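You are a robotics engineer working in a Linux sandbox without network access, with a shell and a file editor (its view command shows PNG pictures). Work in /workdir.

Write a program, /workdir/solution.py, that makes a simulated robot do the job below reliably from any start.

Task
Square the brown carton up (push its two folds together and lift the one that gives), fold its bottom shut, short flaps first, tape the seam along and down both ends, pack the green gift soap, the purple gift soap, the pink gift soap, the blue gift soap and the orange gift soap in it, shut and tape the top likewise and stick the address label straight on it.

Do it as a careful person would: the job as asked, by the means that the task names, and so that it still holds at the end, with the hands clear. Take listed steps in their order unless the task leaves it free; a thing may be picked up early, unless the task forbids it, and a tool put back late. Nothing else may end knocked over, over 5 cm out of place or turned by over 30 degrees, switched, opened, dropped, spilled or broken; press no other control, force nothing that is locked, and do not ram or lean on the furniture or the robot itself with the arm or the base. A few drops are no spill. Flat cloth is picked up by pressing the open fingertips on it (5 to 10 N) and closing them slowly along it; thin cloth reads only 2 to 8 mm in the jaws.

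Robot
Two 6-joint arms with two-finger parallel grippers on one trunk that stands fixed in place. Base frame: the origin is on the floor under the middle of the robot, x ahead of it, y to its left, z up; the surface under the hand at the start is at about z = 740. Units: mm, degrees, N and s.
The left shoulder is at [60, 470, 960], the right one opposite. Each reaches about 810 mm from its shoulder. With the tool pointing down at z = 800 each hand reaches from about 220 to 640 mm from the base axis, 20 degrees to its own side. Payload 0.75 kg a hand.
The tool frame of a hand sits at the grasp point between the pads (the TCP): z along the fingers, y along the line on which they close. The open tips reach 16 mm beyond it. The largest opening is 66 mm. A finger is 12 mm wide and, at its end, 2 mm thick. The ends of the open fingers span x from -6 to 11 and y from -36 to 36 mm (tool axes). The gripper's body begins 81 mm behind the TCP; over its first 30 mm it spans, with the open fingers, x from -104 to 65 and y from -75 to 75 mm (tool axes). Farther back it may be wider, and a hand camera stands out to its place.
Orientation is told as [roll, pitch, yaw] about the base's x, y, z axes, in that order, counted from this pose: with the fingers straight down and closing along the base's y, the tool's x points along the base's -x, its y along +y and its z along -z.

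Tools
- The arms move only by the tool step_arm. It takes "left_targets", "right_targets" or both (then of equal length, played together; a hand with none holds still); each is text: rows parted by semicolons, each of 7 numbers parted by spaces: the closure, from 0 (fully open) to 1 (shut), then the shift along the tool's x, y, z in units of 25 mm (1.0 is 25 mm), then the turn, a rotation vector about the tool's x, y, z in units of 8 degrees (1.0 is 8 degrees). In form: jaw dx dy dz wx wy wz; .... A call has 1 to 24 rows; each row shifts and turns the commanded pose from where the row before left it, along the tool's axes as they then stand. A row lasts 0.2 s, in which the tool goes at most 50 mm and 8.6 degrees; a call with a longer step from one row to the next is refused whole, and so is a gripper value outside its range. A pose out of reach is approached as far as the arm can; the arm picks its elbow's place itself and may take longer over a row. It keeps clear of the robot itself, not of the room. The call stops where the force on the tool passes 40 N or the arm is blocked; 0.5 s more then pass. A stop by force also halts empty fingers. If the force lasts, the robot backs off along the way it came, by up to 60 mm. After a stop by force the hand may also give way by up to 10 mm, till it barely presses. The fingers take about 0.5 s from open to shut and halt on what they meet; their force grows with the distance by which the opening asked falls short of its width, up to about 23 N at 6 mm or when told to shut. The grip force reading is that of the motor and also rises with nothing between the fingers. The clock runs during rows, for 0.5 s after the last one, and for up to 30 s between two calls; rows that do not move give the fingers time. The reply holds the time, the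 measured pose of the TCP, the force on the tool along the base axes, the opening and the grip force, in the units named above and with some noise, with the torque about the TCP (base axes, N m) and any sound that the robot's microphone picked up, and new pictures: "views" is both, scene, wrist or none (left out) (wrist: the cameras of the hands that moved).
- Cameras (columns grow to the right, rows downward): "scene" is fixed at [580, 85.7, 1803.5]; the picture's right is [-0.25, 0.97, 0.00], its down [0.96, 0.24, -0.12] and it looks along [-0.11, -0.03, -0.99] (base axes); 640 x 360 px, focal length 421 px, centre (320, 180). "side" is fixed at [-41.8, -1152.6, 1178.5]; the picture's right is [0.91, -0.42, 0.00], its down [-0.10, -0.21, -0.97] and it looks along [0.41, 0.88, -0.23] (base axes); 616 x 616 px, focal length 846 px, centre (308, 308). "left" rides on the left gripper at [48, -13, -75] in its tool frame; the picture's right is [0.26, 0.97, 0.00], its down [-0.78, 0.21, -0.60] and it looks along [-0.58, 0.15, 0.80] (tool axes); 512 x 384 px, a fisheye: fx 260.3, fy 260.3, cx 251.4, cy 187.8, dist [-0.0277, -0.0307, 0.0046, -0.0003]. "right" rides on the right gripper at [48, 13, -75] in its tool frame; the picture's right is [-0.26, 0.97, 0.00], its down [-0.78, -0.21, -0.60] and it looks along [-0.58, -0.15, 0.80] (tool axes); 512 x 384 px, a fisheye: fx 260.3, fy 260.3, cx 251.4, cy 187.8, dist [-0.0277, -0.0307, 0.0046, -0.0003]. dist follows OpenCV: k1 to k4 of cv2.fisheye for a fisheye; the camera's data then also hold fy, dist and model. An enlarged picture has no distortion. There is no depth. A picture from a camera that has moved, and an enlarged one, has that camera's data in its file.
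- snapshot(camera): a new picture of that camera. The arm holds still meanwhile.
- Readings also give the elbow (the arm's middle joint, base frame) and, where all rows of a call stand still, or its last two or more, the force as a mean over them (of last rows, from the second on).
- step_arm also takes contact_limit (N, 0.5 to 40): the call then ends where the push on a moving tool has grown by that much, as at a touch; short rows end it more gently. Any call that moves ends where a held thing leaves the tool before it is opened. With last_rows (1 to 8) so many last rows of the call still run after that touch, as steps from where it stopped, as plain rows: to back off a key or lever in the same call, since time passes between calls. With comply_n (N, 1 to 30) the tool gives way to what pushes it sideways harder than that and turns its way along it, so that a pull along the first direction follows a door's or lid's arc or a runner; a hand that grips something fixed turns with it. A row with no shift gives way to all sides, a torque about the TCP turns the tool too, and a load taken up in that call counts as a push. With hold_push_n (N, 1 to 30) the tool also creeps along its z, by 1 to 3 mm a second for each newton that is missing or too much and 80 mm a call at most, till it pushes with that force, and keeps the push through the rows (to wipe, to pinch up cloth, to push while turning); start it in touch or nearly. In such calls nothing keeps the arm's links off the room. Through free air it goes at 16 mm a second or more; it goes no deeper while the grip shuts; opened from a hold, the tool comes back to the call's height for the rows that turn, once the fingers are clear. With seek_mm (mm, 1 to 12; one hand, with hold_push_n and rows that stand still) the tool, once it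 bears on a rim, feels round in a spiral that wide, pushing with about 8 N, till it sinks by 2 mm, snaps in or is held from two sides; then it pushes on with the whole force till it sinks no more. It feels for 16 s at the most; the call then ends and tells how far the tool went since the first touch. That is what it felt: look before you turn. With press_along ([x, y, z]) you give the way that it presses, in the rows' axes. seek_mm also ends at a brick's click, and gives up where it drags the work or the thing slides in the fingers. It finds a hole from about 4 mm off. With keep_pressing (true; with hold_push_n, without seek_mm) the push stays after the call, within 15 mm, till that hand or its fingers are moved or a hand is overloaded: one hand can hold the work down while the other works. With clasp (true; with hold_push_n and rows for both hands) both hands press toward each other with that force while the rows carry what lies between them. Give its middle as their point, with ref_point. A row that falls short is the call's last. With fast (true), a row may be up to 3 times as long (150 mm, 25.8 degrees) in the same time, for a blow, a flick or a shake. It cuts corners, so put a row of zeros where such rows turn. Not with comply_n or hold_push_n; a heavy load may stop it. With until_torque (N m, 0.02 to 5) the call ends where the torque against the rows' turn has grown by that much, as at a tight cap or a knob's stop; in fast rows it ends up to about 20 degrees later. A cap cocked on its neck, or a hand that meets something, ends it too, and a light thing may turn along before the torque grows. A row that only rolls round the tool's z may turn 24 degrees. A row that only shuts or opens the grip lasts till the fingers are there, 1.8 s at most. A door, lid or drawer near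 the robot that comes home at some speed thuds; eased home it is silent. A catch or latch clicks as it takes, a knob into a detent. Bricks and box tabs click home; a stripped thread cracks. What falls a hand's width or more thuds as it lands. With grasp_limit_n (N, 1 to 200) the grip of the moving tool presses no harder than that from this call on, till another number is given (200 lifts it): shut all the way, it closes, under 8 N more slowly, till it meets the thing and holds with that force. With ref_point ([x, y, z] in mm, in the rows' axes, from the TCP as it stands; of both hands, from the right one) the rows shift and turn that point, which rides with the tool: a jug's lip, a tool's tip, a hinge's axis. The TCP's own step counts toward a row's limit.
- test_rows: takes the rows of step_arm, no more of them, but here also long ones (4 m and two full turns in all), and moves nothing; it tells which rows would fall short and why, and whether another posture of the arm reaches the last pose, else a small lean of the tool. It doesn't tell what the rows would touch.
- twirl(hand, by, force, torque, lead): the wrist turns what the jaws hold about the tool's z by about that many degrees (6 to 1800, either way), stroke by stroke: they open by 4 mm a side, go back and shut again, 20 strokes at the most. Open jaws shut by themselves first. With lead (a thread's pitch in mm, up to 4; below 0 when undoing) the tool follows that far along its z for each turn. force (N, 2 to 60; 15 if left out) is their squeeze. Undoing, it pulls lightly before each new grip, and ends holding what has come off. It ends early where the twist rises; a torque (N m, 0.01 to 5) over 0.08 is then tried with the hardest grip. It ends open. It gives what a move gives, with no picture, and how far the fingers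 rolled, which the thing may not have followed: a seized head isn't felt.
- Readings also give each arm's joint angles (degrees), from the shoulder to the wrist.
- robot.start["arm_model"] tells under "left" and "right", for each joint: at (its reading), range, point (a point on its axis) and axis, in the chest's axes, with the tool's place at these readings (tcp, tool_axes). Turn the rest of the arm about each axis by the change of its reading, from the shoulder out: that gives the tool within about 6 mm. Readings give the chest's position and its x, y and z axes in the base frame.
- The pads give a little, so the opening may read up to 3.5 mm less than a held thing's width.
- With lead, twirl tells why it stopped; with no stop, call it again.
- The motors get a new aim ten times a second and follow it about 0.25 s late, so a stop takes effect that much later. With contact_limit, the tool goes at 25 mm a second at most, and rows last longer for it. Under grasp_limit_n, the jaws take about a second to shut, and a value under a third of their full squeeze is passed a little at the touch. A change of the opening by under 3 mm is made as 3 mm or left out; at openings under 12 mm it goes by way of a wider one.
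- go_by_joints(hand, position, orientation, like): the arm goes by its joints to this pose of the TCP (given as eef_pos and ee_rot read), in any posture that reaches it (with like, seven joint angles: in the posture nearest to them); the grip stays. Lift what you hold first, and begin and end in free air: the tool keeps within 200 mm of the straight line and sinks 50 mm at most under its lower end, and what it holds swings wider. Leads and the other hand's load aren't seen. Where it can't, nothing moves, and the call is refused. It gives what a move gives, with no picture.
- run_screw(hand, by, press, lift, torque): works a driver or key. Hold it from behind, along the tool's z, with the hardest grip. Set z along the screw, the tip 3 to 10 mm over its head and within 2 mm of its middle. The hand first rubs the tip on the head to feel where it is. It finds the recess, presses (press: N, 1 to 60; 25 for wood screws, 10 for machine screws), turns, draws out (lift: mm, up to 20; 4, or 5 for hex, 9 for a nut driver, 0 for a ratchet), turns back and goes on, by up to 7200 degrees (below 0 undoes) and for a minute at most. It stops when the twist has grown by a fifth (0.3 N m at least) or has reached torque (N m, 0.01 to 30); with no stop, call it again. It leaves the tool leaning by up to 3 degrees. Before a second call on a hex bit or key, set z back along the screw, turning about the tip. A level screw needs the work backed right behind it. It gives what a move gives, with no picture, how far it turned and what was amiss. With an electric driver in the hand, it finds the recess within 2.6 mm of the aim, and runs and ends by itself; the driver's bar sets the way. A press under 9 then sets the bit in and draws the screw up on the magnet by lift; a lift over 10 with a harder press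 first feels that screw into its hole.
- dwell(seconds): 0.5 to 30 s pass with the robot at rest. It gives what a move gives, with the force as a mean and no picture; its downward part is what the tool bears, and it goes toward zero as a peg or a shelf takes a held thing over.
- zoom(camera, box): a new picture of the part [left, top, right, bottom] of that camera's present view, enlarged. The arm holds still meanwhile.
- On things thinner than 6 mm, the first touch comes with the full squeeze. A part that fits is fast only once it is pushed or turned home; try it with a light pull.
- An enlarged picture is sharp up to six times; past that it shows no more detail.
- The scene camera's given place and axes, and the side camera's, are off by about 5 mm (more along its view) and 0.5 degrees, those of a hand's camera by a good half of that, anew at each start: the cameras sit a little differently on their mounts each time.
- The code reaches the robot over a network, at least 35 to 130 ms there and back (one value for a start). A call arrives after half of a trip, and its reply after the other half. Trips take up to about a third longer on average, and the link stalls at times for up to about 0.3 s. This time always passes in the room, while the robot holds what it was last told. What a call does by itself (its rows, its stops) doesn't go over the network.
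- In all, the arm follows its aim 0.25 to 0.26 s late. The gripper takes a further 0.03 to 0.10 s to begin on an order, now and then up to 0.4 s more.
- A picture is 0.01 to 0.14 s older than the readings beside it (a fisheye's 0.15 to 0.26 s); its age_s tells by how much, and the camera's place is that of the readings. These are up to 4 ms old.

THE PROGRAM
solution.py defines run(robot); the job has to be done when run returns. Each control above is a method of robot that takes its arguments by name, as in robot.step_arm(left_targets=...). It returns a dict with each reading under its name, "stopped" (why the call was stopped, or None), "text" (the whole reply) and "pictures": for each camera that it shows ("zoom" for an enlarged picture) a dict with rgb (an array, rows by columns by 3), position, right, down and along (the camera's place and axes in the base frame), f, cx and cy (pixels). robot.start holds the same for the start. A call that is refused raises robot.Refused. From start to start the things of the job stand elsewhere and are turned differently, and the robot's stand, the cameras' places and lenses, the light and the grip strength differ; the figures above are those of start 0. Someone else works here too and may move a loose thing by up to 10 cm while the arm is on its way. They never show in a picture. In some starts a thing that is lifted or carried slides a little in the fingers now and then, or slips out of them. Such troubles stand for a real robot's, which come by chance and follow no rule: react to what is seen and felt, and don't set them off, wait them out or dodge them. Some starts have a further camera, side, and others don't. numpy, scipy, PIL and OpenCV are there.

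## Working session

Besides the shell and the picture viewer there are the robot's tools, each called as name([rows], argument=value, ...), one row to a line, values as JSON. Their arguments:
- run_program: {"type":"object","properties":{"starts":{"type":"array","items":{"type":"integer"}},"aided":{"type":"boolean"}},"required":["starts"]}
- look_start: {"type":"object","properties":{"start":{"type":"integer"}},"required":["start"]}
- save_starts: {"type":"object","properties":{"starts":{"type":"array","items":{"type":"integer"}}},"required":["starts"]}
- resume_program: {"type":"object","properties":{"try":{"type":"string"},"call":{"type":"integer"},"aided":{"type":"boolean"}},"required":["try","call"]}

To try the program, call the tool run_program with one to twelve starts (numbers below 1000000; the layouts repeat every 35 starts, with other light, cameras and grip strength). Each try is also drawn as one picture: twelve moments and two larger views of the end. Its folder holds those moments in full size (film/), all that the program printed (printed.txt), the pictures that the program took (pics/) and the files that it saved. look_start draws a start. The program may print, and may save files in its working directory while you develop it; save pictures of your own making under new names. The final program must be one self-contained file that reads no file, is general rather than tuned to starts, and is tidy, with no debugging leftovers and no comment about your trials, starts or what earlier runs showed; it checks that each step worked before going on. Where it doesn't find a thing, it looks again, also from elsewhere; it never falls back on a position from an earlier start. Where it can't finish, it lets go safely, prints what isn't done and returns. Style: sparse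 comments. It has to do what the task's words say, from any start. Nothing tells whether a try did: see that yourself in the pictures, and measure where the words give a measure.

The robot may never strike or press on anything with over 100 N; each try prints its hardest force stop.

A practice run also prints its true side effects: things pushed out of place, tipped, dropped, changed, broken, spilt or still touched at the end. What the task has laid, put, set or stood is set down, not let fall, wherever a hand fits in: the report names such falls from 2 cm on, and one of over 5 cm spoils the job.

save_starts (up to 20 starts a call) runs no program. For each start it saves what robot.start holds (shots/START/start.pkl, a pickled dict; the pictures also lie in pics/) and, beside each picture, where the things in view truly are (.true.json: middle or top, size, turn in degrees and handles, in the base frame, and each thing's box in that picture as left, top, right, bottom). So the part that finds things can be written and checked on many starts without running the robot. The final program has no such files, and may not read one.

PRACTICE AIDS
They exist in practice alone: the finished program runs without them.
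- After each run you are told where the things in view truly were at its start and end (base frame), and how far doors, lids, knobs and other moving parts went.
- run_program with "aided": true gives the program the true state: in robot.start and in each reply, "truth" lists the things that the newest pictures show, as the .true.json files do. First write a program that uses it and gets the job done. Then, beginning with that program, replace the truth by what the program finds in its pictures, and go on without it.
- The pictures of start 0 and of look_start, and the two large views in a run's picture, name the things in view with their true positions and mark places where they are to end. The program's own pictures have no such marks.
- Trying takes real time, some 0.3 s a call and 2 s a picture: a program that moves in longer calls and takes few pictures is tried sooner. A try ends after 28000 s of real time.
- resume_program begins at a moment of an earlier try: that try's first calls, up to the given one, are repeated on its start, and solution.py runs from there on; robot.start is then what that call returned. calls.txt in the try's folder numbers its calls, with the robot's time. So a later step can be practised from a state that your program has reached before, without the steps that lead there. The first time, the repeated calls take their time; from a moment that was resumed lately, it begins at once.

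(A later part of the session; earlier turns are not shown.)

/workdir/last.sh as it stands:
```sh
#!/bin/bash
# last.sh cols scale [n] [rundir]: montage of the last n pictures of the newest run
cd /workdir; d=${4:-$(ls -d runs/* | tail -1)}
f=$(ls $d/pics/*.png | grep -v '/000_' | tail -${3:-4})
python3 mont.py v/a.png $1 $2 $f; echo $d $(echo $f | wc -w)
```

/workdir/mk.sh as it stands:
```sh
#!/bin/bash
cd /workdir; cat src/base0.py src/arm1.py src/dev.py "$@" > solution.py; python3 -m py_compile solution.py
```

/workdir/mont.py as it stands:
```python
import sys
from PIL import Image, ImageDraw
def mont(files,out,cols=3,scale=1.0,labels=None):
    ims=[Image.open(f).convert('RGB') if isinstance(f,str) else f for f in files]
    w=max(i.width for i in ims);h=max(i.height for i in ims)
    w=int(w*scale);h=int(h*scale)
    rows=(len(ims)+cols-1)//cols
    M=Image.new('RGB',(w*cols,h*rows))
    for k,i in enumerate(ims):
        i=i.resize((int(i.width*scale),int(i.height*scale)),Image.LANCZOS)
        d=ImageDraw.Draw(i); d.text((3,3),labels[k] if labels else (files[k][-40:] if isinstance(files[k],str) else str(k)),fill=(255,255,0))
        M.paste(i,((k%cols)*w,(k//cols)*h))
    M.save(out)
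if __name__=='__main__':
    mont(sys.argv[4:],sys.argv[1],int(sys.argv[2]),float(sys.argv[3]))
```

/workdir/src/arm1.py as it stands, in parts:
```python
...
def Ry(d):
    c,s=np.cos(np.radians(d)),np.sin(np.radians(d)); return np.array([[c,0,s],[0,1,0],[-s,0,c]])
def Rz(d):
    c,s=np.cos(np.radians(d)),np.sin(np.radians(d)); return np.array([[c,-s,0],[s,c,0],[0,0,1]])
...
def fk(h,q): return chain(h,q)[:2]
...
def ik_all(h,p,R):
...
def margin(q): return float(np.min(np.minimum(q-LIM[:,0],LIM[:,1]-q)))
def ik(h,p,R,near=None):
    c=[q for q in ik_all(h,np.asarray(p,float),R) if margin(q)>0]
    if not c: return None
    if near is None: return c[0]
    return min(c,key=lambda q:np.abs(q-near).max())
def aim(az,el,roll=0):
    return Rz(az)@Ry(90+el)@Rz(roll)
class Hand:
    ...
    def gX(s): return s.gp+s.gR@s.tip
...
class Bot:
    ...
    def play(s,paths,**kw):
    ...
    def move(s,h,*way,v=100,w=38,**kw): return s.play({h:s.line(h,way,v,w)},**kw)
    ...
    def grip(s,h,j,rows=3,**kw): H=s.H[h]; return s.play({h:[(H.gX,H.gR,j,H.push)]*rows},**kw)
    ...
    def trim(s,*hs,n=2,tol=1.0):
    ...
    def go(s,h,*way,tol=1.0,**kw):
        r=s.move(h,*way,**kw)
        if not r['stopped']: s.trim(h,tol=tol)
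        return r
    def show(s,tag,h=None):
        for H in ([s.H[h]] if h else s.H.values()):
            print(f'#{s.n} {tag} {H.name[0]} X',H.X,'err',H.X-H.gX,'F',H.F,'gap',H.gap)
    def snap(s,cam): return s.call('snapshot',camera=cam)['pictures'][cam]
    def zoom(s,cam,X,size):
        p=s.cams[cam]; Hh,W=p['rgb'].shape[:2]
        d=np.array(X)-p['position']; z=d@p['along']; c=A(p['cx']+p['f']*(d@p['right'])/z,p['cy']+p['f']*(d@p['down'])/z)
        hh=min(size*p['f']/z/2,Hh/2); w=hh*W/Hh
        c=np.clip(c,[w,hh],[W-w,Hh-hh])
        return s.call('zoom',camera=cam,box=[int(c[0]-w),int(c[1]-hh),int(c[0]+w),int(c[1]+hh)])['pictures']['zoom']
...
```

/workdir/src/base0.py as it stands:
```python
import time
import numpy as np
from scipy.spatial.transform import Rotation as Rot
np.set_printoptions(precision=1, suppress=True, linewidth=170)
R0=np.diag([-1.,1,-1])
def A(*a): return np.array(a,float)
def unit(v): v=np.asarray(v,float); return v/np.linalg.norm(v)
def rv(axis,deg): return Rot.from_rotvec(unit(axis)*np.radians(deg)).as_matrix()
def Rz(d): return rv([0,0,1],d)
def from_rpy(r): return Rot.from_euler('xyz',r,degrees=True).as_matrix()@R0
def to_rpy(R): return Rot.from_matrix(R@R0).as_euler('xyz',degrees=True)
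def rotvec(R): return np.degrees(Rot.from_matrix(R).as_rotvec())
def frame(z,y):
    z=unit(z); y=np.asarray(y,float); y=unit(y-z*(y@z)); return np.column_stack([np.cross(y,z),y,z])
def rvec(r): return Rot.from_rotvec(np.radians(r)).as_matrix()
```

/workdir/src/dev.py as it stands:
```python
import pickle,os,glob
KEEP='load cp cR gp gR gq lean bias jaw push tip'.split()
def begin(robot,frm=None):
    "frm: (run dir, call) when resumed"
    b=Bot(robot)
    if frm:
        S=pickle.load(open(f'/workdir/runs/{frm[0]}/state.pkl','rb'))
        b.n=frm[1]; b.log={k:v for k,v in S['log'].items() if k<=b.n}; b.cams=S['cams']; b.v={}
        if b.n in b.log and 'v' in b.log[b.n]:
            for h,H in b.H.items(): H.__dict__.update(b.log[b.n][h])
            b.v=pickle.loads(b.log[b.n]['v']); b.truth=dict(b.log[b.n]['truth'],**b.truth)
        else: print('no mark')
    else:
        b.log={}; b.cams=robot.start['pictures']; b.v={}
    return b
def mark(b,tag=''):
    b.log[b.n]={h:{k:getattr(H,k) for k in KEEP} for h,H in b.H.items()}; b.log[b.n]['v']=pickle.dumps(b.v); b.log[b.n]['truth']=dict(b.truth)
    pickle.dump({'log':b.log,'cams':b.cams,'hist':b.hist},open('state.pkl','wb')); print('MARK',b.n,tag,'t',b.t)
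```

View /workdir/v/a.png

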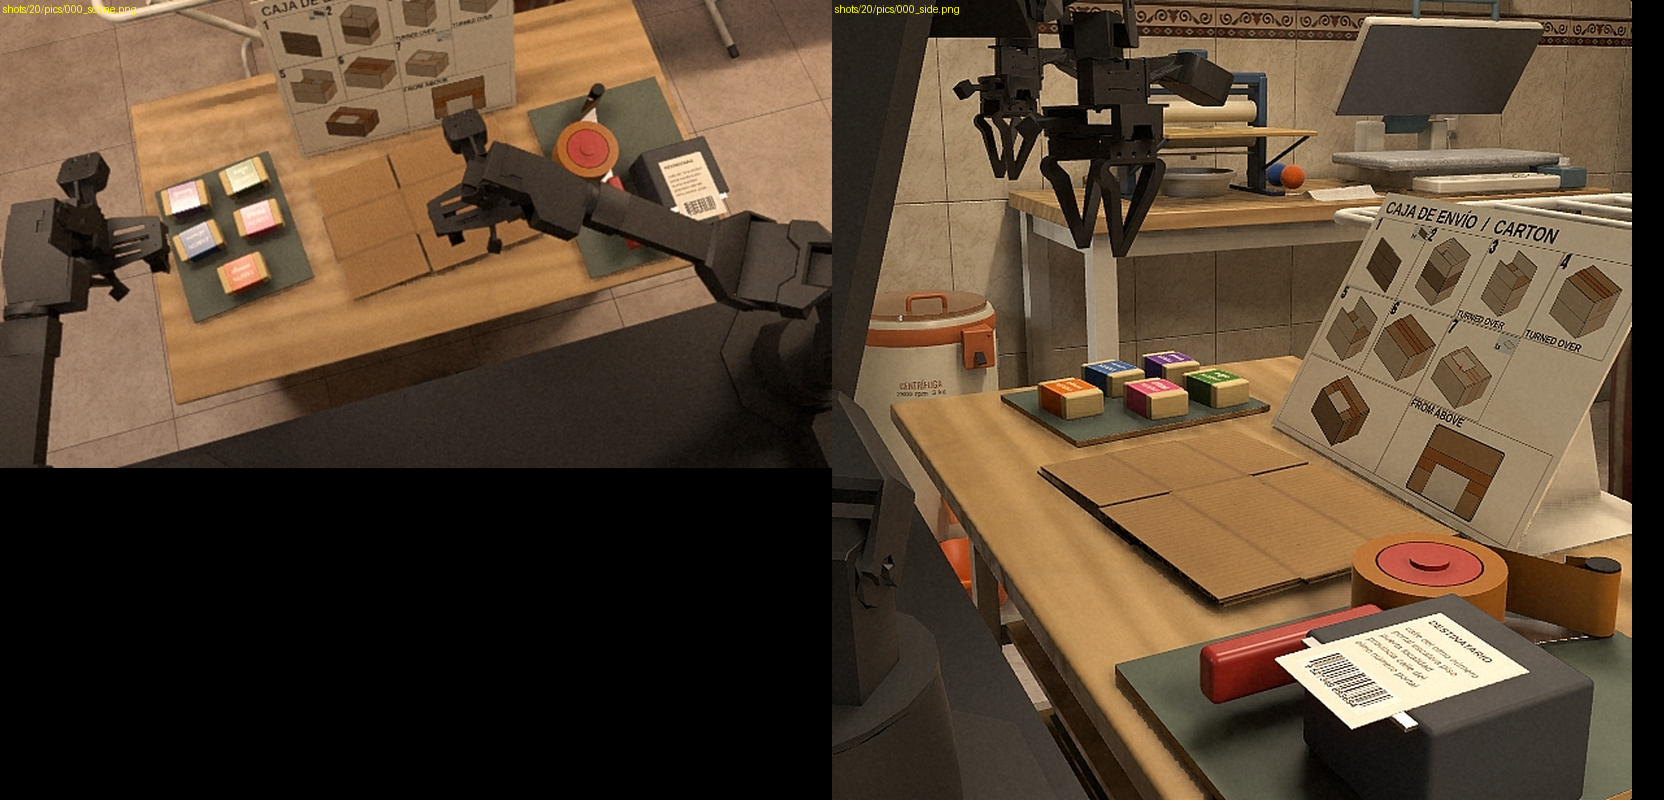

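```bash
cd /workdir && cat src/base0.py src/arm1.py > lib1.py && cat > t1.py <<'E'
from lib1 import *
def gunR(azd,th):
    d=Rz(azd)@A(1,0,0); z=A(0,0,1)
    gx=-z*np.cos(np.radians(th))-d*np.sin(np.radians(th)); gy=-d*np.cos(np.radians(th))+z*np.sin(np.radians(th))
    return np.column_stack([gx,gy,np.cross(gx,gy)])
for el,roll in((52,0),(90,0),(90,180),(70,180)):
  R0_=aim(0,el,roll); Gt=R0_.T; tip=R0_.T@A(232.5-38,-33,-2)
  print('el',el,roll)
  for azd in (90,135,-45,-90):
    for th in (-50,-25,0,25,50):
        G=gunR(azd,th); R=G@Gt.T; X=A(430,0,840); p=X-R@tip
        print(azd,th,p,[ (q.round(0),) for q in ik_all('right',p,R) if margin(q)>-6])
E
python3 t1.py | cut -c1-150 | head -50
```

```text
el 52 0
90 -50 [ 428.  -170.2  939.7] [(array([  44.,    8.,  132., -154.,   29.,   38.]),), (array([  44.,    8.,  132.,   26.,  -29., -142.]),)]
90 -25 [ 428.  -112.1 1002.3] [(array([ 55.,   8., 108., -68.,  33., -62.]),), (array([ 55.,   8., 108., 112., -33., 118.]),)]
90 0 [ 428.   -33.  1034.5] [(array([  64.,   27.,   72.,  -52.,   65., -100.]),), (array([ 64.,  27.,  72., 128., -65.,  80.]),)]
90 25 [ 428.    52.3 1030.2] []
90 50 [428.  127.8 990.3] []
135 -50 [ 548.9 -121.8  939.7] [(array([ 21.,  34.,  87.,  85.,  49., 125.]),), (array([ 21.,  34.,  87., -95., -49., -55.]),)]
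135 -25 [ 507.9  -80.7 1002.3] [(array([ 33.,  21.,  89.,  57.,  30., 139.]),), (array([  33.,   21.,   89., -123.,  -30.,  -41.]),)]
135 0 [ 451.9  -24.7 1034.5] [(array([  50.,   17.,   87.,   -9.,   25., -168.]),), (array([ 50.,  17.,  87., 171., -25.,  12.]),)]
135 25 [ 391.6   35.6 1030.2] [(array([  67.,   24.,   79.,  -53.,   42., -140.]),), (array([ 67.,  24.,  79., 127., -42.,  40.]),)]
135 50 [338.2  88.9 990.3] [(array([  79.,   39.,   67.,  -72.,   61., -140.]),), (array([ 79.,  39.,  67., 108., -61.,  40.]),)]
-45 -50 [311.1 121.8 939.7] []
-45 -25 [ 352.1   80.7 1002.3] []
-45 0 [ 408.1   24.7 1034.5] []
-45 25 [ 468.4  -35.6 1030.2] []
-45 50 [521.8 -88.9 990.3] []
-90 -50 [432.  170.2 939.7] []
-90 -25 [ 432.   112.1 1002.3] []
-90 0 [ 432.    33.  1034.5] []
-90 25 [ 432.   -52.3 1030.2] []
-90 50 [ 432.  -127.8  990.3] [(array([ 25.,  57.,  33.,  62., 121.,  18.]),)]
el 90 0
90 -50 [ 428.  -170.2  939.7] [(array([  61.,   28.,  122., -116.,   76.,   23.]),), (array([  61.,   28.,  122.,   64.,  -76., -157.]),)]
90 -25 [ 428.  -112.1 1002.3] [(array([  65.,   24.,  109., -108.,   72.,  -19.]),), (array([ 65.,  24., 109.,  72., -72., 161.]),)]
90 0 [ 428.   -33.  1034.5] [(array([  69.,   32.,   88., -101.,   72.,  -58.]),), (array([ 69.,  32.,  88.,  79., -72., 122.]),)]
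90 25 [ 428.    52.3 1030.2] [(array([ 72.,  48.,  59., -95.,  73., -97.]),), (array([ 72.,  48.,  59.,  85., -73.,  83.]),)]
90 50 [428.  127.8 990.3] []
135 -50 [ 548.9 -121.8  939.7] [(array([ 31.,  34., 107., 162.,  53.,  61.]),), (array([  31.,   34.,  107.,  -18.,  -53., -119.]),)]
135 -25 [ 507.9  -80.7 1002.3] [(array([ 39.,  24., 110., 171.,  44.,  31.]),), (array([  39.,   24.,  110.,   -9.,  -44., -149.]),)]
135 0 [ 451.9  -24.7 1034.5] [(array([  50.,   20.,  108., -171.,   39.,   -7.]),), (array([ 50.,  20., 108.,   9., -39., 173.]),)]
135 25 [ 391.6   35.6 1030.2] [(array([  62.,   23.,  104., -153.,   41.,  -46.]),), (array([ 62.,  23., 104.,  27., -41., 134.]),)]
135 50 [338.2  88.9 990.3] [(array([  72.,   32.,   98., -142.,   47.,  -78.]),), (array([ 72.,  32.,  98.,  38., -47., 102.]),)]
-45 -50 [311.1 121.8 939.7] []
-45 -25 [ 352.1   80.7 1002.3] []
-45 0 [ 408.1   24.7 1034.5] []
-45 25 [ 468.4  -35.6 1030.2] []
-45 50 [521.8 -88.9 990.3] []
-90 -50 [432.  170.2 939.7] []
-90 -25 [ 432.   112.1 1002.3] []
-90 0 [ 432.    33.  1034.5] []
-90 25 [ 432.   -52.3 1030.2] []
-90 50 [ 432.  -127.8  990.3] []
el 90 180
90 -50 [ 428.  -170.2  939.7] [(array([  61.,   28.,  122., -116.,   76., -157.]),), (array([ 61.,  28., 122.,  64., -76.,  23.]),)]
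90 -25 [ 428.  -112.1 1002.3] [(array([  65.,   24.,  109., -108.,   72.,  161.]),), (array([ 65.,  24., 109.,  72., -72., -19.]),)]
90 0 [ 428.   -33.  1034.5] [(array([  69.,   32.,   88., -101.,   72.,  122.]),), (array([ 69.,  32.,  88.,  79., -72., -58.]),)]
90 25 [ 428.    52.3 1030.2] [(array([ 72.,  48.,  59., -95.,  73.,  83.]),), (array([ 72.,  48.,  59.,  85., -73., -97.]),)]
90 50 [428.  127.8 990.3] []
135 -50 [ 548.9 -121.8  939.7] [(array([  31.,   34.,  107.,  162.,   53., -119.]),), (array([ 31.,  34., 107., -18., -53.,  61.]),)]
135 -25 [ 507.9  -80.7 1002.3] [(array([  39.,   24.,  110.,  171.,   44., -149.]),), (array([ 39.,  24., 110.,  -9., -44.,  31.]),)]
```

```bash
cd /workdir && cat >> src/arm1.py <<'E'
    def arc(s,h,*qs,v=150,w=38):
        H=s.H[h]; q0=H.gq; out=[]
        for q in qs:
            P=[fk(h,q0+(q-q0)*t) for t in np.linspace(0,1,21)]
            k=int(20*max(max(np.linalg.norm(a[0]-c[0])/(v*.2),np.linalg.norm(rotvec(a[1].T@c[1]))/(w*.2)) for a,c in zip(P,P[1:])))+1
            for i in range(1,k+1):
                p,R=fk(h,q0+(q-q0)*i/k); out.append((p+R@H.tip,R,H.jaw,np.zeros(3)))
            q0=q
        return out
    def swing(s,h,X,R,**kw):
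        H=s.H[h]; q=ik(h,np.array(X,float)-R@H.tip,R,H.gq); assert q is not None,('unreachable',h,X)
        return s.play({h:s.arc(h,q,**kw)})
E
cat > src/e2.py <<'E'
def gunR(azd,th):
    d=Rz(azd)@A(1,0,0); z=A(0,0,1)
    gx=-z*np.cos(np.radians(th))-d*np.sin(np.radians(th)); gy=-d*np.cos(np.radians(th))+z*np.sin(np.radians(th))
    return np.column_stack([gx,gy,np.cross(gx,gy)])
def run(robot):
    b=begin(robot,('027_start20',18)); H=b.R; Gt=b.v['G']
    def look(tag,X,s=450):
        b.zoom('side',X,s); b.show(tag,'right'); g=b.truth.get('red tape gun'); print(g and (g['centre'],g['yaw'],g['tilt'],g['t']), H.ff)
    b.move('left',(A(470,200,850),None,1)); b.move('left',(A(480,160,770),)); b.move('left',(A(480,160,747),None,None,A(0,0,-10)),v=40); b.show('L','left')
    b.move('right',(H.gX+[-60,0,90],))
    R=gunR(105,0)@Gt.T; X=A(470,-130,830)
    print(H.gq,ik('right',X-R@H.tip,R,H.gq))
    b.swing('right',X,R); b.trim('right'); look('up',X+[0,0,70],400); b.snap('right'); look('up',X,150); b.zoom('scene',X,300)
    mark(b)
    print([ (k,v) for k,v in b.truth.items() if 'tape' in k])
E
./mk.sh src/e2.py
```

```text
(no output)
```

resume_program(try="027_start20", call=18, aided=true)

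```text
start 20: the program ran to its end; ended at 35 s after 12 calls; force stops 0; side effects: tape gun is still touched; parcel left is still touched; picture: runs/028_start20/film.png
truly, at the start (base frame, mm): brown carton middle [478.0, 74.0, 742.0], turned -85.0 degrees; green gift soap middle [615.0, 306.0, 764.0], turned 100.0 degrees; brown carton inside top [438.0, 70.0, 818.0], turned -85.0 degrees; purple gift soap middle [602.0, 415.0, 764.0], turned 93.0 degrees; pink gift soap middle [531.0, 296.0, 764.0], turned 95.0 degrees; blue gift soap middle [517.0, 405.0, 764.0], turned 102.0 degrees; orange gift soap middle [440.0, 340.0, 764.0], turned 99.0 degrees; address label middle [372.0, -438.0, 824.0], turned -89.0 degrees; brown carton back bottom flap middle [408.0, -83.0, 751.0], turned to 0.0 degrees (shut 90.0, open 0.0); brown carton right bottom flap middle [415.0, -118.0, 744.0], turned to -0.0 degrees (shut 90.0, open 0.0); brown carton front bottom flap middle [394.0, 66.0, 742.0], turned to 0.0 degrees (shut 90.0, open 0.0); brown carton back wall middle [491.0, -76.0, 751.0], turned to 178.0 degrees (shut 90.0, open 0.0); brown carton left bottom flap middle [395.0, 101.0, 748.0], turned to 0.0 degrees (shut 90.0, open 0.0); brown carton right wall middle [495.0, -111.0, 744.0], turned to 2.0 degrees (shut 90.0, open 0.0); soap board middle [524.0, 351.0, 744.0], turned 97.0 degrees; brown carton left wall middle [474.0, 109.0, 748.0], turned to 2.0 degrees (shut 90.0, open 0.0)
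truly, at the end (base frame, mm): brown carton middle [481.0, 70.0, 742.0], turned -85.0 degrees; green gift soap middle [615.0, 306.0, 764.0], turned 100.0 degrees; brown carton inside top [442.0, 67.0, 818.0], turned -85.0 degrees; purple gift soap middle [602.0, 415.0, 764.0], turned 93.0 degrees; pink gift soap middle [531.0, 296.0, 764.0], turned 95.0 degrees; blue gift soap middle [517.0, 405.0, 764.0], turned 102.0 degrees; orange gift soap middle [440.0, 340.0, 764.0], turned 99.0 degrees; address label middle [372.0, -438.0, 824.0], turned -89.0 degrees; brown carton left wall middle [478.0, 105.0, 748.0], turned to 2.0 degrees (shut 90.0, open 0.0); red tape gun middle [488.0, -176.0, 966.0], turned -13.0 degrees; brown carton left top flap middle [558.0, 112.0, 748.0], turned to 0.0 degrees (shut 90.0, open 0.0); brown carton left bottom flap middle [399.0, 99.0, 748.0], turned to 0.0 degrees (shut 90.0, open 0.0); brown carton front top flap middle [565.0, 77.0, 742.0], turned to 0.0 degrees (shut 90.0, open 0.0); brown carton front bottom flap middle [398.0, 63.0, 742.0], turned to 0.0 degrees (shut 90.0, open 0.0); soap board middle [524.0, 351.0, 744.0], turned 97.0 degrees; brown carton back wall middle [494.0, -79.0, 751.0], turned to 178.0 degrees (shut 90.0, open 0.0)
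truly, parts that move: brown carton back bottom flap turns from 90 (shut) to 0 (open) degrees: 0 at the start, 0 to 0 on the way, 0 at the end; brown carton right bottom flap turns from 90 (shut) to 0 (open) degrees: -0 at the start, -0 to -0 on the way, -0 at the end; brown carton front bottom flap turns from 90 (shut) to 0 (open) degrees: 0 at the start, 0 to 0 on the way, 0 at the end; brown carton back wall turns from 90 (shut) to 0 (open) degrees: 178 at the start, 178 to 178 on the way, 178 at the end; brown carton left bottom flap turns from 90 (shut) to 0 (open) degrees: 0 at the start, 0 to 0 on the way, 0 at the end; brown carton right wall turns from 90 (shut) to 0 (open) degrees: 2 at the start, 2 to 2 on the way, 2 at the end; brown carton left wall turns from 90 (shut) to 0 (open) degrees: 2 at the start, 2 to 2.1 on the way, 2 at the end; brown carton left top flap turns from 90 (shut) to 0 (open) degrees: 0 at the start, 0 to 0 on the way, 0 at the end
#21 L l X [479.3 160.8 751.1] err [-0.7  0.8  4.1] F [-11.7   9.1  20.9] gap 0.0
[ 41.3 -25.5 132.8 -33.   46.9  57.6] [ 45.3   6.8 103.8 130.  -31.1  66.4]
#27 up r X [ 469.3 -131.7  827.2] err [-0.7 -1.7 -2.8] F [10.3 10.9 -6.4] gap 21.8
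([488.0, -175.0, 966.0], -13.0, 94, 35.0) 27.7
#29 up r X [ 469.3 -131.7  827.2] err [-0.7 -1.7 -2.8] F [10.3 10.9 -6.4] gap 21.8
([488.0, -176.0, 966.0], -13.0, 94, 35.0) 27.7
MARK 30  t 35.0
[('red tape gun', {'name': 'red tape gun', 'centre': [488.0, -176.0, 966.0], 'size': [307.0, 125.0, 58.0], 'yaw': -13.0, 'tilt': 94, 'foot_top_z': [808.0, 1124.0], 'handles': [[474.0, -157.0, 1058.0]], 't': 35.0}), ('tape board', {'name': 'tape board', 'centre': [450.0, -370.0, 744.0], 'size': [260.0, 340.0, 9.0], 'yaw': -89.0, 'tilt': 0, 'foot_top_z': [740.0, 749.0], 't': 24.9})]
```

```bash
cd /workdir && ./last.sh 2 1 4
```

```text
runs/028_start20 4
```

View /workdir/v/a.png

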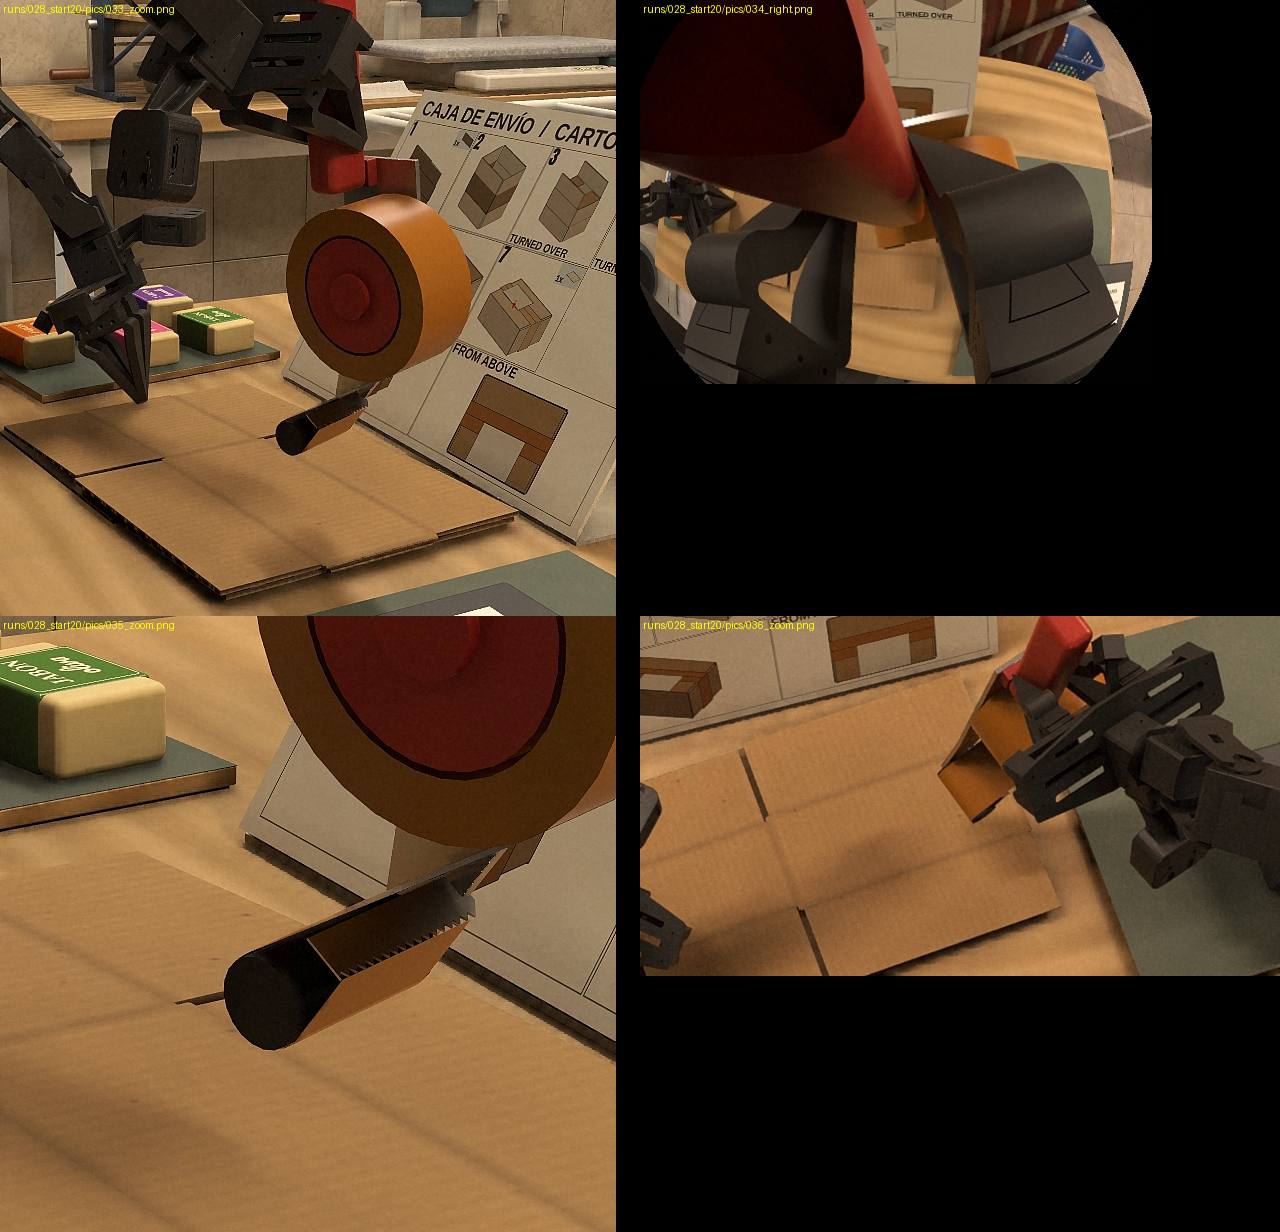

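```bash
cd /workdir && cat > src/e2.py <<'E'
def gunR(azd,th):
    d=Rz(azd)@A(1,0,0); z=A(0,0,1)
    gx=-z*np.cos(np.radians(th))-d*np.sin(np.radians(th)); gy=-d*np.cos(np.radians(th))+z*np.sin(np.radians(th))
    return np.column_stack([gx,gy,np.cross(gx,gy)])
def run(robot):
    b=begin(robot,('028_start20',30)); H=b.R; Gt=b.v['G']; d=Rz(105)@A(1,0,0)
    def look(tag,X,s=200):
        b.zoom('side',X,s); b.show(tag,'right'); g=b.truth.get('red tape gun'); print(g and (g['centre'],g['yaw'],g['tilt'],g['foot_top_z']), H.ff, H.T*100)
    X=A(470,-130,775)
    b.go('right',(X,)); look('near',X)
    for z in (770,766,762):
        b.move('right',(A(470,-130,z),),v=20); b.show('dn','right')
    b.move('right',(None,None,None,A(0,0,-5))); look('press',X)
    X=H.gX.copy()
    for i in range(1,5):
        b.move('right',(X+d*25*i,),v=30); look('roll',X+d*50)
    mark(b)
    b.move('right',(H.gX+[0,0,15],None,None,A(0,0,0)),v=30); look('lift',X+d*70)
    for th in (-20,-35):
        b.move('right',(None,gunR(105,th)@Gt.T),w=20); look('tilt',X+d*70)
    mark(b)
E
./mk.sh src/e2.py
```

```text
(no output)
```

resume_program(try="028_start20", call=30, aided=true)

```text
start 20: the program ran to its end; ended at 52 s after 22 calls; force stops 0; side effects: tape gun is still touched; parcel left is still touched; picture: runs/029_start20/film.png
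truly, at the start (base frame, mm): brown carton middle [478.0, 74.0, 742.0], turned -85.0 degrees; green gift soap middle [615.0, 306.0, 764.0], turned 100.0 degrees; brown carton inside top [438.0, 70.0, 818.0], turned -85.0 degrees; purple gift soap middle [602.0, 415.0, 764.0], turned 93.0 degrees; pink gift soap middle [531.0, 296.0, 764.0], turned 95.0 degrees; blue gift soap middle [517.0, 405.0, 764.0], turned 102.0 degrees; orange gift soap middle [440.0, 340.0, 764.0], turned 99.0 degrees; address label middle [372.0, -438.0, 824.0], turned -89.0 degrees; brown carton back bottom flap middle [408.0, -83.0, 751.0], turned to 0.0 degrees (shut 90.0, open 0.0); brown carton right bottom flap middle [415.0, -118.0, 744.0], turned to -0.0 degrees (shut 90.0, open 0.0); brown carton front bottom flap middle [394.0, 66.0, 742.0], turned to 0.0 degrees (shut 90.0, open 0.0); brown carton back wall middle [491.0, -76.0, 751.0], turned to 178.0 degrees (shut 90.0, open 0.0); brown carton left bottom flap middle [395.0, 101.0, 748.0], turned to 0.0 degrees (shut 90.0, open 0.0); brown carton right wall middle [495.0, -111.0, 744.0], turned to 2.0 degrees (shut 90.0, open 0.0); soap board middle [524.0, 351.0, 744.0], turned 97.0 degrees; brown carton left wall middle [474.0, 109.0, 748.0], turned to 2.0 degrees (shut 90.0, open 0.0)
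truly, at the end (base frame, mm): brown carton middle [482.0, 70.0, 742.0], turned -86.0 degrees; green gift soap middle [615.0, 306.0, 764.0], turned 100.0 degrees; brown carton inside top [442.0, 66.0, 818.0], turned -86.0 degrees; purple gift soap middle [602.0, 415.0, 764.0], turned 93.0 degrees; pink gift soap middle [531.0, 296.0, 764.0], turned 95.0 degrees; blue gift soap middle [517.0, 405.0, 764.0], turned 102.0 degrees; orange gift soap middle [440.0, 340.0, 764.0], turned 99.0 degrees; address label middle [372.0, -438.0, 824.0], turned -89.0 degrees; brown carton left wall middle [479.0, 105.0, 748.0], turned to 2.0 degrees (shut 90.0, open 0.0); red tape gun middle [473.0, -131.0, 876.0], turned 96.0 degrees; brown carton left top flap middle [559.0, 111.0, 748.0], turned to 0.0 degrees (shut 90.0, open 0.0); brown carton left bottom flap middle [399.0, 98.0, 748.0], turned to 0.0 degrees (shut 90.0, open 0.0); brown carton front top flap middle [566.0, 76.0, 742.0], turned to 0.0 degrees (shut 90.0, open 0.0); brown carton front bottom flap middle [398.0, 63.0, 742.0], turned to 0.0 degrees (shut 90.0, open 0.0); soap board middle [524.0, 351.0, 744.0], turned 97.0 degrees; brown carton right wall middle [496.0, -115.0, 744.0], turned to 2.0 degrees (shut 90.0, open 0.0)
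truly, parts that move: brown carton back bottom flap turns from 90 (shut) to 0 (open) degrees: 0 at the start, 0 to 0 on the way, 0 at the end; brown carton right bottom flap turns from 90 (shut) to 0 (open) degrees: -0 at the start, -0 to -0 on the way, -0 at the end; brown carton front bottom flap turns from 90 (shut) to 0 (open) degrees: 0 at the start, 0 to 0 on the way, 0 at the end; brown carton back wall turns from 90 (shut) to 0 (open) degrees: 178 at the start, 178 to 178 on the way, 178 at the end; brown carton left bottom flap turns from 90 (shut) to 0 (open) degrees: 0 at the start, 0 to 0 on the way, 0 at the end; brown carton right wall turns from 90 (shut) to 0 (open) degrees: 2 at the start, 2 to 2 on the way, 2 at the end; brown carton left wall turns from 90 (shut) to 0 (open) degrees: 2 at the start, 2 to 2.1 on the way, 2 at the end; brown carton left top flap turns from 90 (shut) to 0 (open) degrees: 0 at the start, 0 to 0 on the way, 0 at the end
#33 near r X [ 470.6 -129.9  775.3] err [0.6 0.1 0.3] F [-6.5 -6.4 -2.2] gap 21.8
([488.0, -175.0, 914.0], -7.0, 95, [756.0, 1072.0]) 27.5 [ -7.   5. -18.]
#34 dn r X [ 471.  -129.9  770.2] err [1.  0.1 0.2] F [-0.9  0.7  1.9] gap 21.8
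#35 dn r X [ 472.  -128.5  770.2] err [2.  1.5 4.2] F [-0.7  0.5  3.3] gap 21.8
#36 dn r X [ 474.9 -126.5  769.8] err [4.9 3.5 7.8] F [-0.5  0.8  5.9] gap 21.8
#38 press r X [ 475.4 -126.3  770.2] err [5.4 3.7 8.2] F [ 0.3 -2.2  6.5] gap 21.8
([491.0, -175.0, 908.0], 8.0, 95, [751.0, 1064.0]) 28.0 [ 42. -21.  12.]
#40 roll r X [ 467.5 -103.2  769.7] err [4.  2.7 7.7] F [-4.7 -7.4  4.7] gap 21.8
([483.0, -151.0, 908.0], 3.0, 95, [751.0, 1065.0]) 27.8 [29.  4. 28.]
#42 roll r X [462.2 -79.3 769.6] err [5.1 2.4 7.6] F [-4.2 -7.6  4.4] gap 21.8
([477.0, -127.0, 908.0], 3.0, 95, [751.0, 1065.0]) 28.2 [31.  3. 23.]
#44 roll r X [454.9 -54.7 769.5] err [4.4 2.9 7.5] F [-3.4 -7.4  4. ] gap 21.8
([470.0, -102.0, 908.0], 4.0, 95, [751.0, 1065.0]) 28.1 [33.  7. 25.]
#46 roll r X [449.1 -31.9 769.3] err [5.  1.5 7.3] F [-4.5 -9.1  6.2] gap 21.8
([465.0, -80.0, 908.0], 5.0, 95, [751.0, 1064.0]) 27.7 [29. 11. 25.]
MARK 46  t 48.0
#48 lift r X [443.4 -32.4 776.9] err [-0.7  1.  -0.1] F [  2.7   3.6 -12.4] gap 21.8
([461.0, -78.0, 916.0], -6.0, 94, [758.0, 1073.0]) 28.0 [23. -2. 29.]
#50 tilt r X [443.3 -36.5 773.7] err [-0.8 -3.1 -3.3] F [ 9.9 10.5 -8.6] gap 21.8
([471.0, -123.0, 887.0], 93.0, 95, [720.0, 1054.0]) 28.4 [ -7.   0. -21.]
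NOTE 51 right hand out of reach, approached as far as the arm can: row 2 (row 2: joint 6 at its end (1 is at the shoulder); short by 9.0 mm and 1.0 degrees)
#52 tilt r X [443.2 -33.9 774.2] err [-0.9 -0.5 -2.8] F [ 2.7  3.7 -4.2] gap 21.7
([473.0, -131.0, 876.0], 96.0, 95, [708.0, 1043.0]) 28.4 [  0. -19. -20.]
MARK 52  t 52.2
```

```bash
cd /workdir && ./last.sh 3 .7 9; cat runs/029*/printed.txt
```

```text
runs/029_start20 9
#33 near r X [ 470.6 -129.9  775.3] err [0.6 0.1 0.3] F [-6.5 -6.4 -2.2] gap 21.8
([488.0, -175.0, 914.0], -7.0, 95, [756.0, 1072.0]) 27.5 [ -7.   5. -18.]
#34 dn r X [ 471.  -129.9  770.2] err [1.  0.1 0.2] F [-0.9  0.7  1.9] gap 21.8
#35 dn r X [ 472.  -128.5  770.2] err [2.  1.5 4.2] F [-0.7  0.5  3.3] gap 21.8
#36 dn r X [ 474.9 -126.5  769.8] err [4.9 3.5 7.8] F [-0.5  0.8  5.9] gap 21.8
#38 press r X [ 475.4 -126.3  770.2] err [5.4 3.7 8.2] F [ 0.3 -2.2  6.5] gap 21.8
([491.0, -175.0, 908.0], 8.0, 95, [751.0, 1064.0]) 28.0 [ 42. -21.  12.]
#40 roll r X [ 467.5 -103.2  769.7] err [4.  2.7 7.7] F [-4.7 -7.4  4.7] gap 21.8
([483.0, -151.0, 908.0], 3.0, 95, [751.0, 1065.0]) 27.8 [29.  4. 28.]
#42 roll r X [462.2 -79.3 769.6] err [5.1 2.4 7.6] F [-4.2 -7.6  4.4] gap 21.8
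([477.0, -127.0, 908.0], 3.0, 95, [751.0, 1065.0]) 28.2 [31.  3. 23.]
#44 roll r X [454.9 -54.7 769.5] err [4.4 2.9 7.5] F [-3.4 -7.4  4. ] gap 21.8
([470.0, -102.0, 908.0], 4.0, 95, [751.0, 1065.0]) 28.1 [33.  7. 25.]
#46 roll r X [449.1 -31.9 769.3] err [5.  1.5 7.3] F [-4.5 -9.1  6.2] gap 21.8
([465.0, -80.0, 908.0], 5.0, 95, [751.0, 1064.0]) 27.7 [29. 11. 25.]
MARK 46  t 48.0
#48 lift r X [443.4 -32.4 776.9] err [-0.7  1.  -0.1] F [  2.7   3.6 -12.4] gap 21.8
([461.0, -78.0, 916.0], -6.0, 94, [758.0, 1073.0]) 28.0 [23. -2. 29.]
#50 tilt r X [443.3 -36.5 773.7] err [-0.8 -3.1 -3.3] F [ 9.9 10.5 -8.6] gap 21.8
([471.0, -123.0, 887.0], 93.0, 95, [720.0, 1054.0]) 28.4 [ -7.   0. -21.]
NOTE 51 right hand out of reach, approached as far as the arm can: row 2 (row 2: joint 6 at its end (1 is at the shoulder); short by 9.0 mm and 1.0 degrees)
#52 tilt r X [443.2 -33.9 774.2] err [-0.9 -0.5 -2.8] F [ 2.7  3.7 -4.2] gap 21.7
([473.0, -131.0, 876.0], 96.0, 95, [708.0, 1043.0]) 28.4 [  0. -19. -20.]
MARK 52  t 52.2
```

View /workdir/v/a.png

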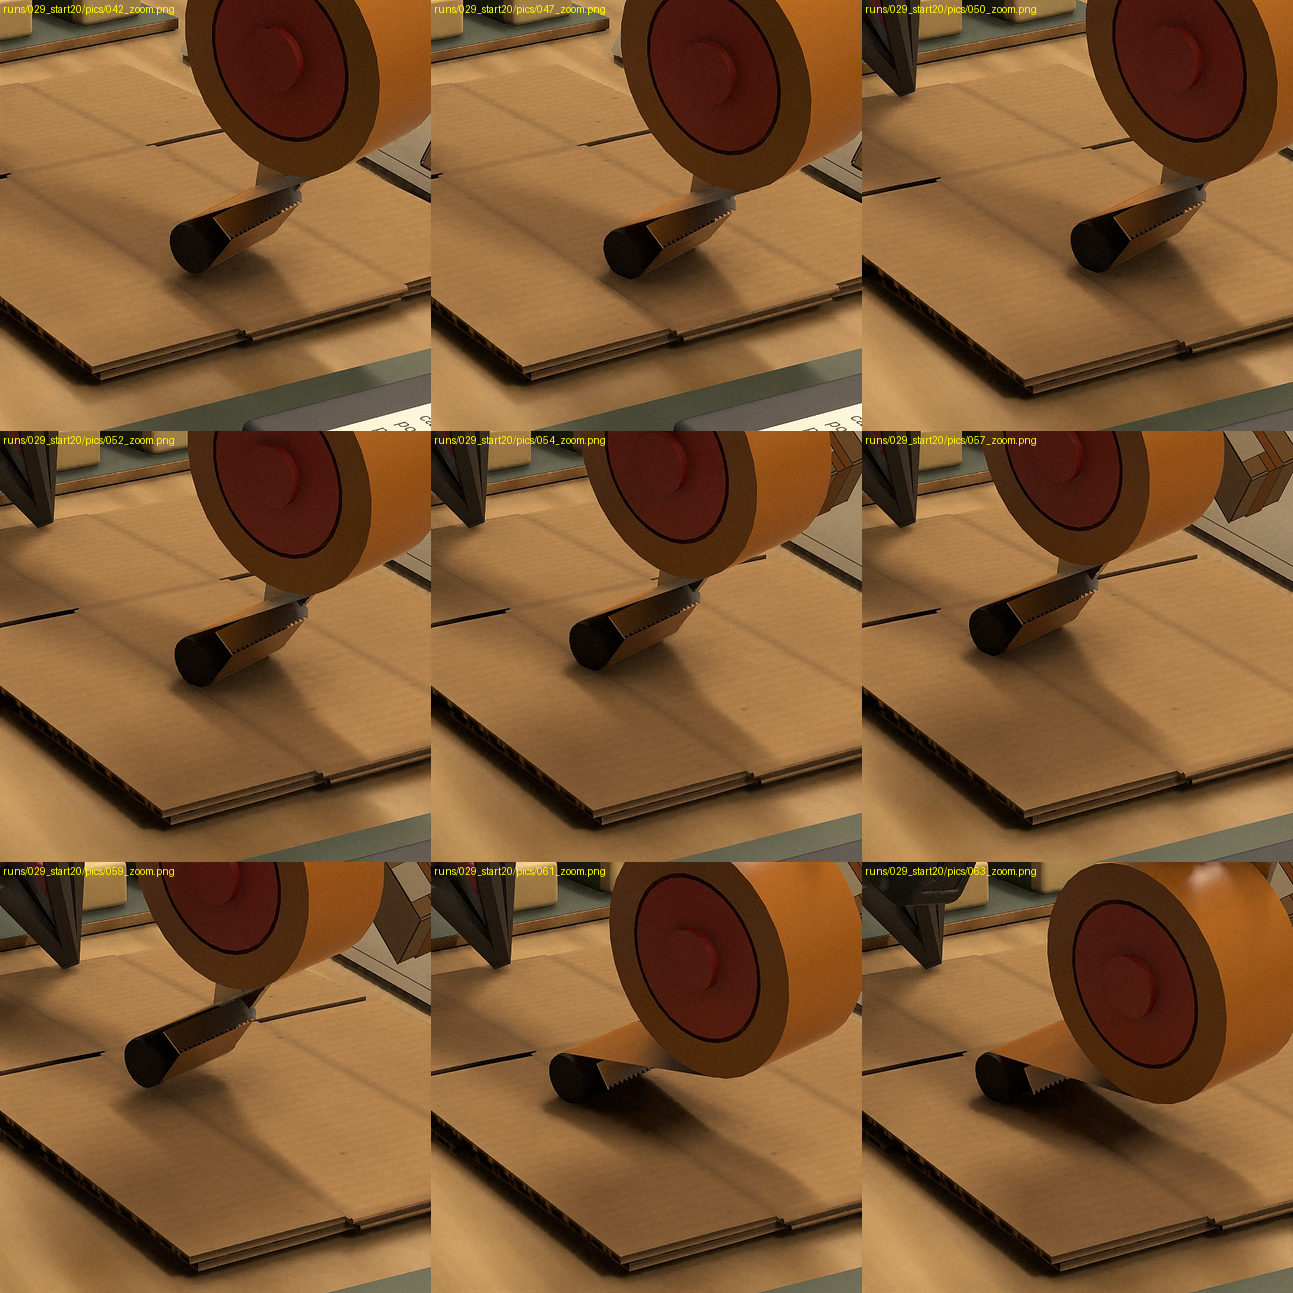

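```bash
cd /workdir && cat > src/e2.py <<'E'
def gunR(azd,th):
    d=Rz(azd)@A(1,0,0); z=A(0,0,1)
    gx=-z*np.cos(np.radians(th))-d*np.sin(np.radians(th)); gy=-d*np.cos(np.radians(th))+z*np.sin(np.radians(th))
    return np.column_stack([gx,gy,np.cross(gx,gy)])
def run(robot):
    b=begin(robot,('028_start20',30)); H=b.R; Gt=b.v['G']=b.v['G']@Ry(5); H.tip=Gt@A(199,-33,0); az=95; d=Rz(az)@A(1,0,0)
    def look(tag,X,s=200):
        b.zoom('side',X,s); b.show(tag,'right'); g=b.truth.get('red tape gun'); print(g and (g['centre'],g['yaw'],g['tilt'],g['foot_top_z']), H.ff, H.T*100)
    X=A(492,-150,775)
    b.go('right',(X,gunR(az,0)@Gt.T)); look('near',X)
    b.move('right',(A(492,-150,762),),v=20); b.show('dn','right')
    b.move('right',(None,None,None,A(0,0,-15))); b.grip('right',1,rows=6); look('press',X)
    X=H.gX.copy()
    b.move('right',(X+d*50,),v=30); look('roll',X+d*50)
    b.move('right',(None,gunR(az,-15)@Gt.T),w=20); look('tilt',X+d*50)
    b.move('right',(X+d*100,),v=30); look('roll',X+d*70)
    b.move('right',(X+d*160,gunR(az,0)@Gt.T),v=30); look('roll',X+d*130)
    b.move('right',(X+d*205,),v=30); look('roll',X+d*160)
    b.move('right',(X+d*240,),v=30); look('roll',X+d*200)
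    mark(b)
    b.move('right',(H.gX+[0,0,15],None,None,A(0,0,0)),v=30); look('lift',X+d*140,350)
    mark(b)
E
./mk.sh src/e2.py
```

```text
(no output)
```

resume_program(try="028_start20", call=30, aided=true)

```text
start 20: the program ran to its end; ended at 59 s after 22 calls; force stops 0; side effects: tape gun is still touched; parcel left is still touched; picture: runs/030_start20/film.png
truly, at the start (base frame, mm): brown carton middle [478.0, 74.0, 742.0], turned -85.0 degrees; green gift soap middle [615.0, 306.0, 764.0], turned 100.0 degrees; brown carton inside top [438.0, 70.0, 818.0], turned -85.0 degrees; purple gift soap middle [602.0, 415.0, 764.0], turned 93.0 degrees; pink gift soap middle [531.0, 296.0, 764.0], turned 95.0 degrees; blue gift soap middle [517.0, 405.0, 764.0], turned 102.0 degrees; orange gift soap middle [440.0, 340.0, 764.0], turned 99.0 degrees; address label middle [372.0, -438.0, 824.0], turned -89.0 degrees; brown carton back bottom flap middle [408.0, -83.0, 751.0], turned to 0.0 degrees (shut 90.0, open 0.0); brown carton right bottom flap middle [415.0, -118.0, 744.0], turned to -0.0 degrees (shut 90.0, open 0.0); brown carton front bottom flap middle [394.0, 66.0, 742.0], turned to 0.0 degrees (shut 90.0, open 0.0); brown carton back wall middle [491.0, -76.0, 751.0], turned to 178.0 degrees (shut 90.0, open 0.0); brown carton left bottom flap middle [395.0, 101.0, 748.0], turned to 0.0 degrees (shut 90.0, open 0.0); brown carton right wall middle [495.0, -111.0, 744.0], turned to 2.0 degrees (shut 90.0, open 0.0); soap board middle [524.0, 351.0, 744.0], turned 97.0 degrees; brown carton left wall middle [474.0, 109.0, 748.0], turned to 2.0 degrees (shut 90.0, open 0.0)
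truly, at the end (base frame, mm): brown carton middle [482.0, 70.0, 742.0], turned -86.0 degrees; green gift soap middle [615.0, 306.0, 764.0], turned 100.0 degrees; brown carton inside top [443.0, 67.0, 818.0], turned -86.0 degrees; purple gift soap middle [602.0, 415.0, 764.0], turned 93.0 degrees; pink gift soap middle [531.0, 296.0, 764.0], turned 95.0 degrees; blue gift soap middle [517.0, 405.0, 764.0], turned 102.0 degrees; orange gift soap middle [440.0, 340.0, 764.0], turned 99.0 degrees; address label middle [372.0, -438.0, 824.0], turned -89.0 degrees; brown carton left wall middle [479.0, 105.0, 748.0], turned to 2.1 degrees (shut 90.0, open 0.0); red tape gun middle [476.0, 41.0, 916.0], turned -95.0 degrees; brown carton left top flap middle [559.0, 111.0, 748.0], turned to 0.0 degrees (shut 90.0, open 0.0); brown carton left bottom flap middle [400.0, 98.0, 748.0], turned to 0.0 degrees (shut 90.0, open 0.0); brown carton front bottom flap middle [398.0, 63.0, 742.0], turned to 0.0 degrees (shut 90.0, open 0.0); soap board middle [524.0, 351.0, 744.0], turned 97.0 degrees; brown carton back wall middle [494.0, -80.0, 751.0], turned to 178.0 degrees (shut 90.0, open 0.0); brown carton back top flap middle [577.0, -73.0, 751.0], turned to 0.0 degrees (shut 90.0, open 0.0)
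truly, parts that move: brown carton back bottom flap turns from 90 (shut) to 0 (open) degrees: 0 at the start, 0 to 0 on the way, 0 at the end; brown carton right bottom flap turns from 90 (shut) to 0 (open) degrees: -0 at the start, -0 to -0 on the way, -0 at the end; brown carton front bottom flap turns from 90 (shut) to 0 (open) degrees: 0 at the start, 0 to 0 on the way, 0 at the end; brown carton back wall turns from 90 (shut) to 0 (open) degrees: 178 at the start, 178 to 178 on the way, 178 at the end; brown carton left bottom flap turns from 90 (shut) to 0 (open) degrees: 0 at the start, 0 to 0 on the way, 0 at the end; brown carton right wall turns from 90 (shut) to 0 (open) degrees: 2 at the start, 2 to 2 on the way, 2 at the end; brown carton left wall turns from 90 (shut) to 0 (open) degrees: 2 at the start, 2 to 2.1 on the way, 2.1 at the end; brown carton left top flap turns from 90 (shut) to 0 (open) degrees: 0 at the start, 0 to 0 on the way, 0 at the end
#34 near r X [ 491.2 -150.   773.8] err [-0.8 -0.  -1.2] F [10.6  8.9 -6.4] gap 21.8
([499.0, -199.0, 918.0], -89.0, 90, [763.0, 1074.0]) 28.0 [28.  9.  5.]
#35 dn r X [ 492.3 -149.1  763.5] err [0.3 0.9 1.5] F [-0.7  0.6  3.8] gap 21.8
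#38 press r X [ 491.5 -148.8  763.4] err [-0.5  1.2  1.4] F [-1.1 -2.6 11.7] gap 21.8
([498.0, -202.0, 907.0], -115.0, 90, [752.0, 1061.0]) 28.0 [ 57. -49.  24.]
#40 roll r X [484.7 -99.8 763.5] err [-2.9  0.4  1.5] F [-4.5 -7.1  9.6] gap 21.8
([493.0, -153.0, 907.0], -152.0, 89, [752.0, 1061.0]) 27.8 [ 37. -20.  24.]
#42 tilt r X [ 487.7 -108.1  762.7] err [ 0.  -7.9  0.7] F [7.4 6.7 3. ] gap 22.3
([494.0, -189.0, 889.0], 98.0, 90, [725.0, 1054.0]) 28.2 [ 67.   7. -29.]
#44 roll r X [487.3 -59.7 757.9] err [ 4.  -9.3 -4.1] F [-4.  -6.   5.4] gap 23.0
([494.0, -138.0, 885.0], 98.0, 90, [719.0, 1050.0]) 28.1 [91. -3. 22.]
#46 roll r X [469.6  15.  758.8] err [-8.4  5.6 -3.2] F [-5.4 -9.9  8.5] gap 23.0
([480.0, -37.0, 901.0], 115.0, 88, [741.0, 1061.0]) 27.7 [ 62. -12.  15.]
#48 roll r X [462.1  60.  757.5] err [-12.    5.8  -4.5] F [ -6.  -11.9   5.8] gap 23.0
([475.0, 8.0, 899.0], 122.0, 87, [739.0, 1059.0]) 28.0 [ 64. -21.  15.]
#50 roll r X [457.5  94.  756. ] err [-13.6   5.   -6. ] F [ -7.  -15.5   6.1] gap 23.0
([471.0, 43.0, 898.0], 124.0, 87, [739.0, 1058.0]) 28.4 [ 63. -22.  13.]
MARK 50  t 57.1
#52 lift r X [467.7  90.5 771. ] err [-3.4  1.4 -6. ] F [ -9.8 -18.6  -6.8] gap 21.8
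([476.0, 41.0, 916.0], -95.0, 90, [761.0, 1072.0]) 27.9 [39.  5. 14.]
MARK 52  t 58.8
```

```bash
cd /workdir && ./last.sh 3 .7 9
```

```text
runs/030_start20 9
```

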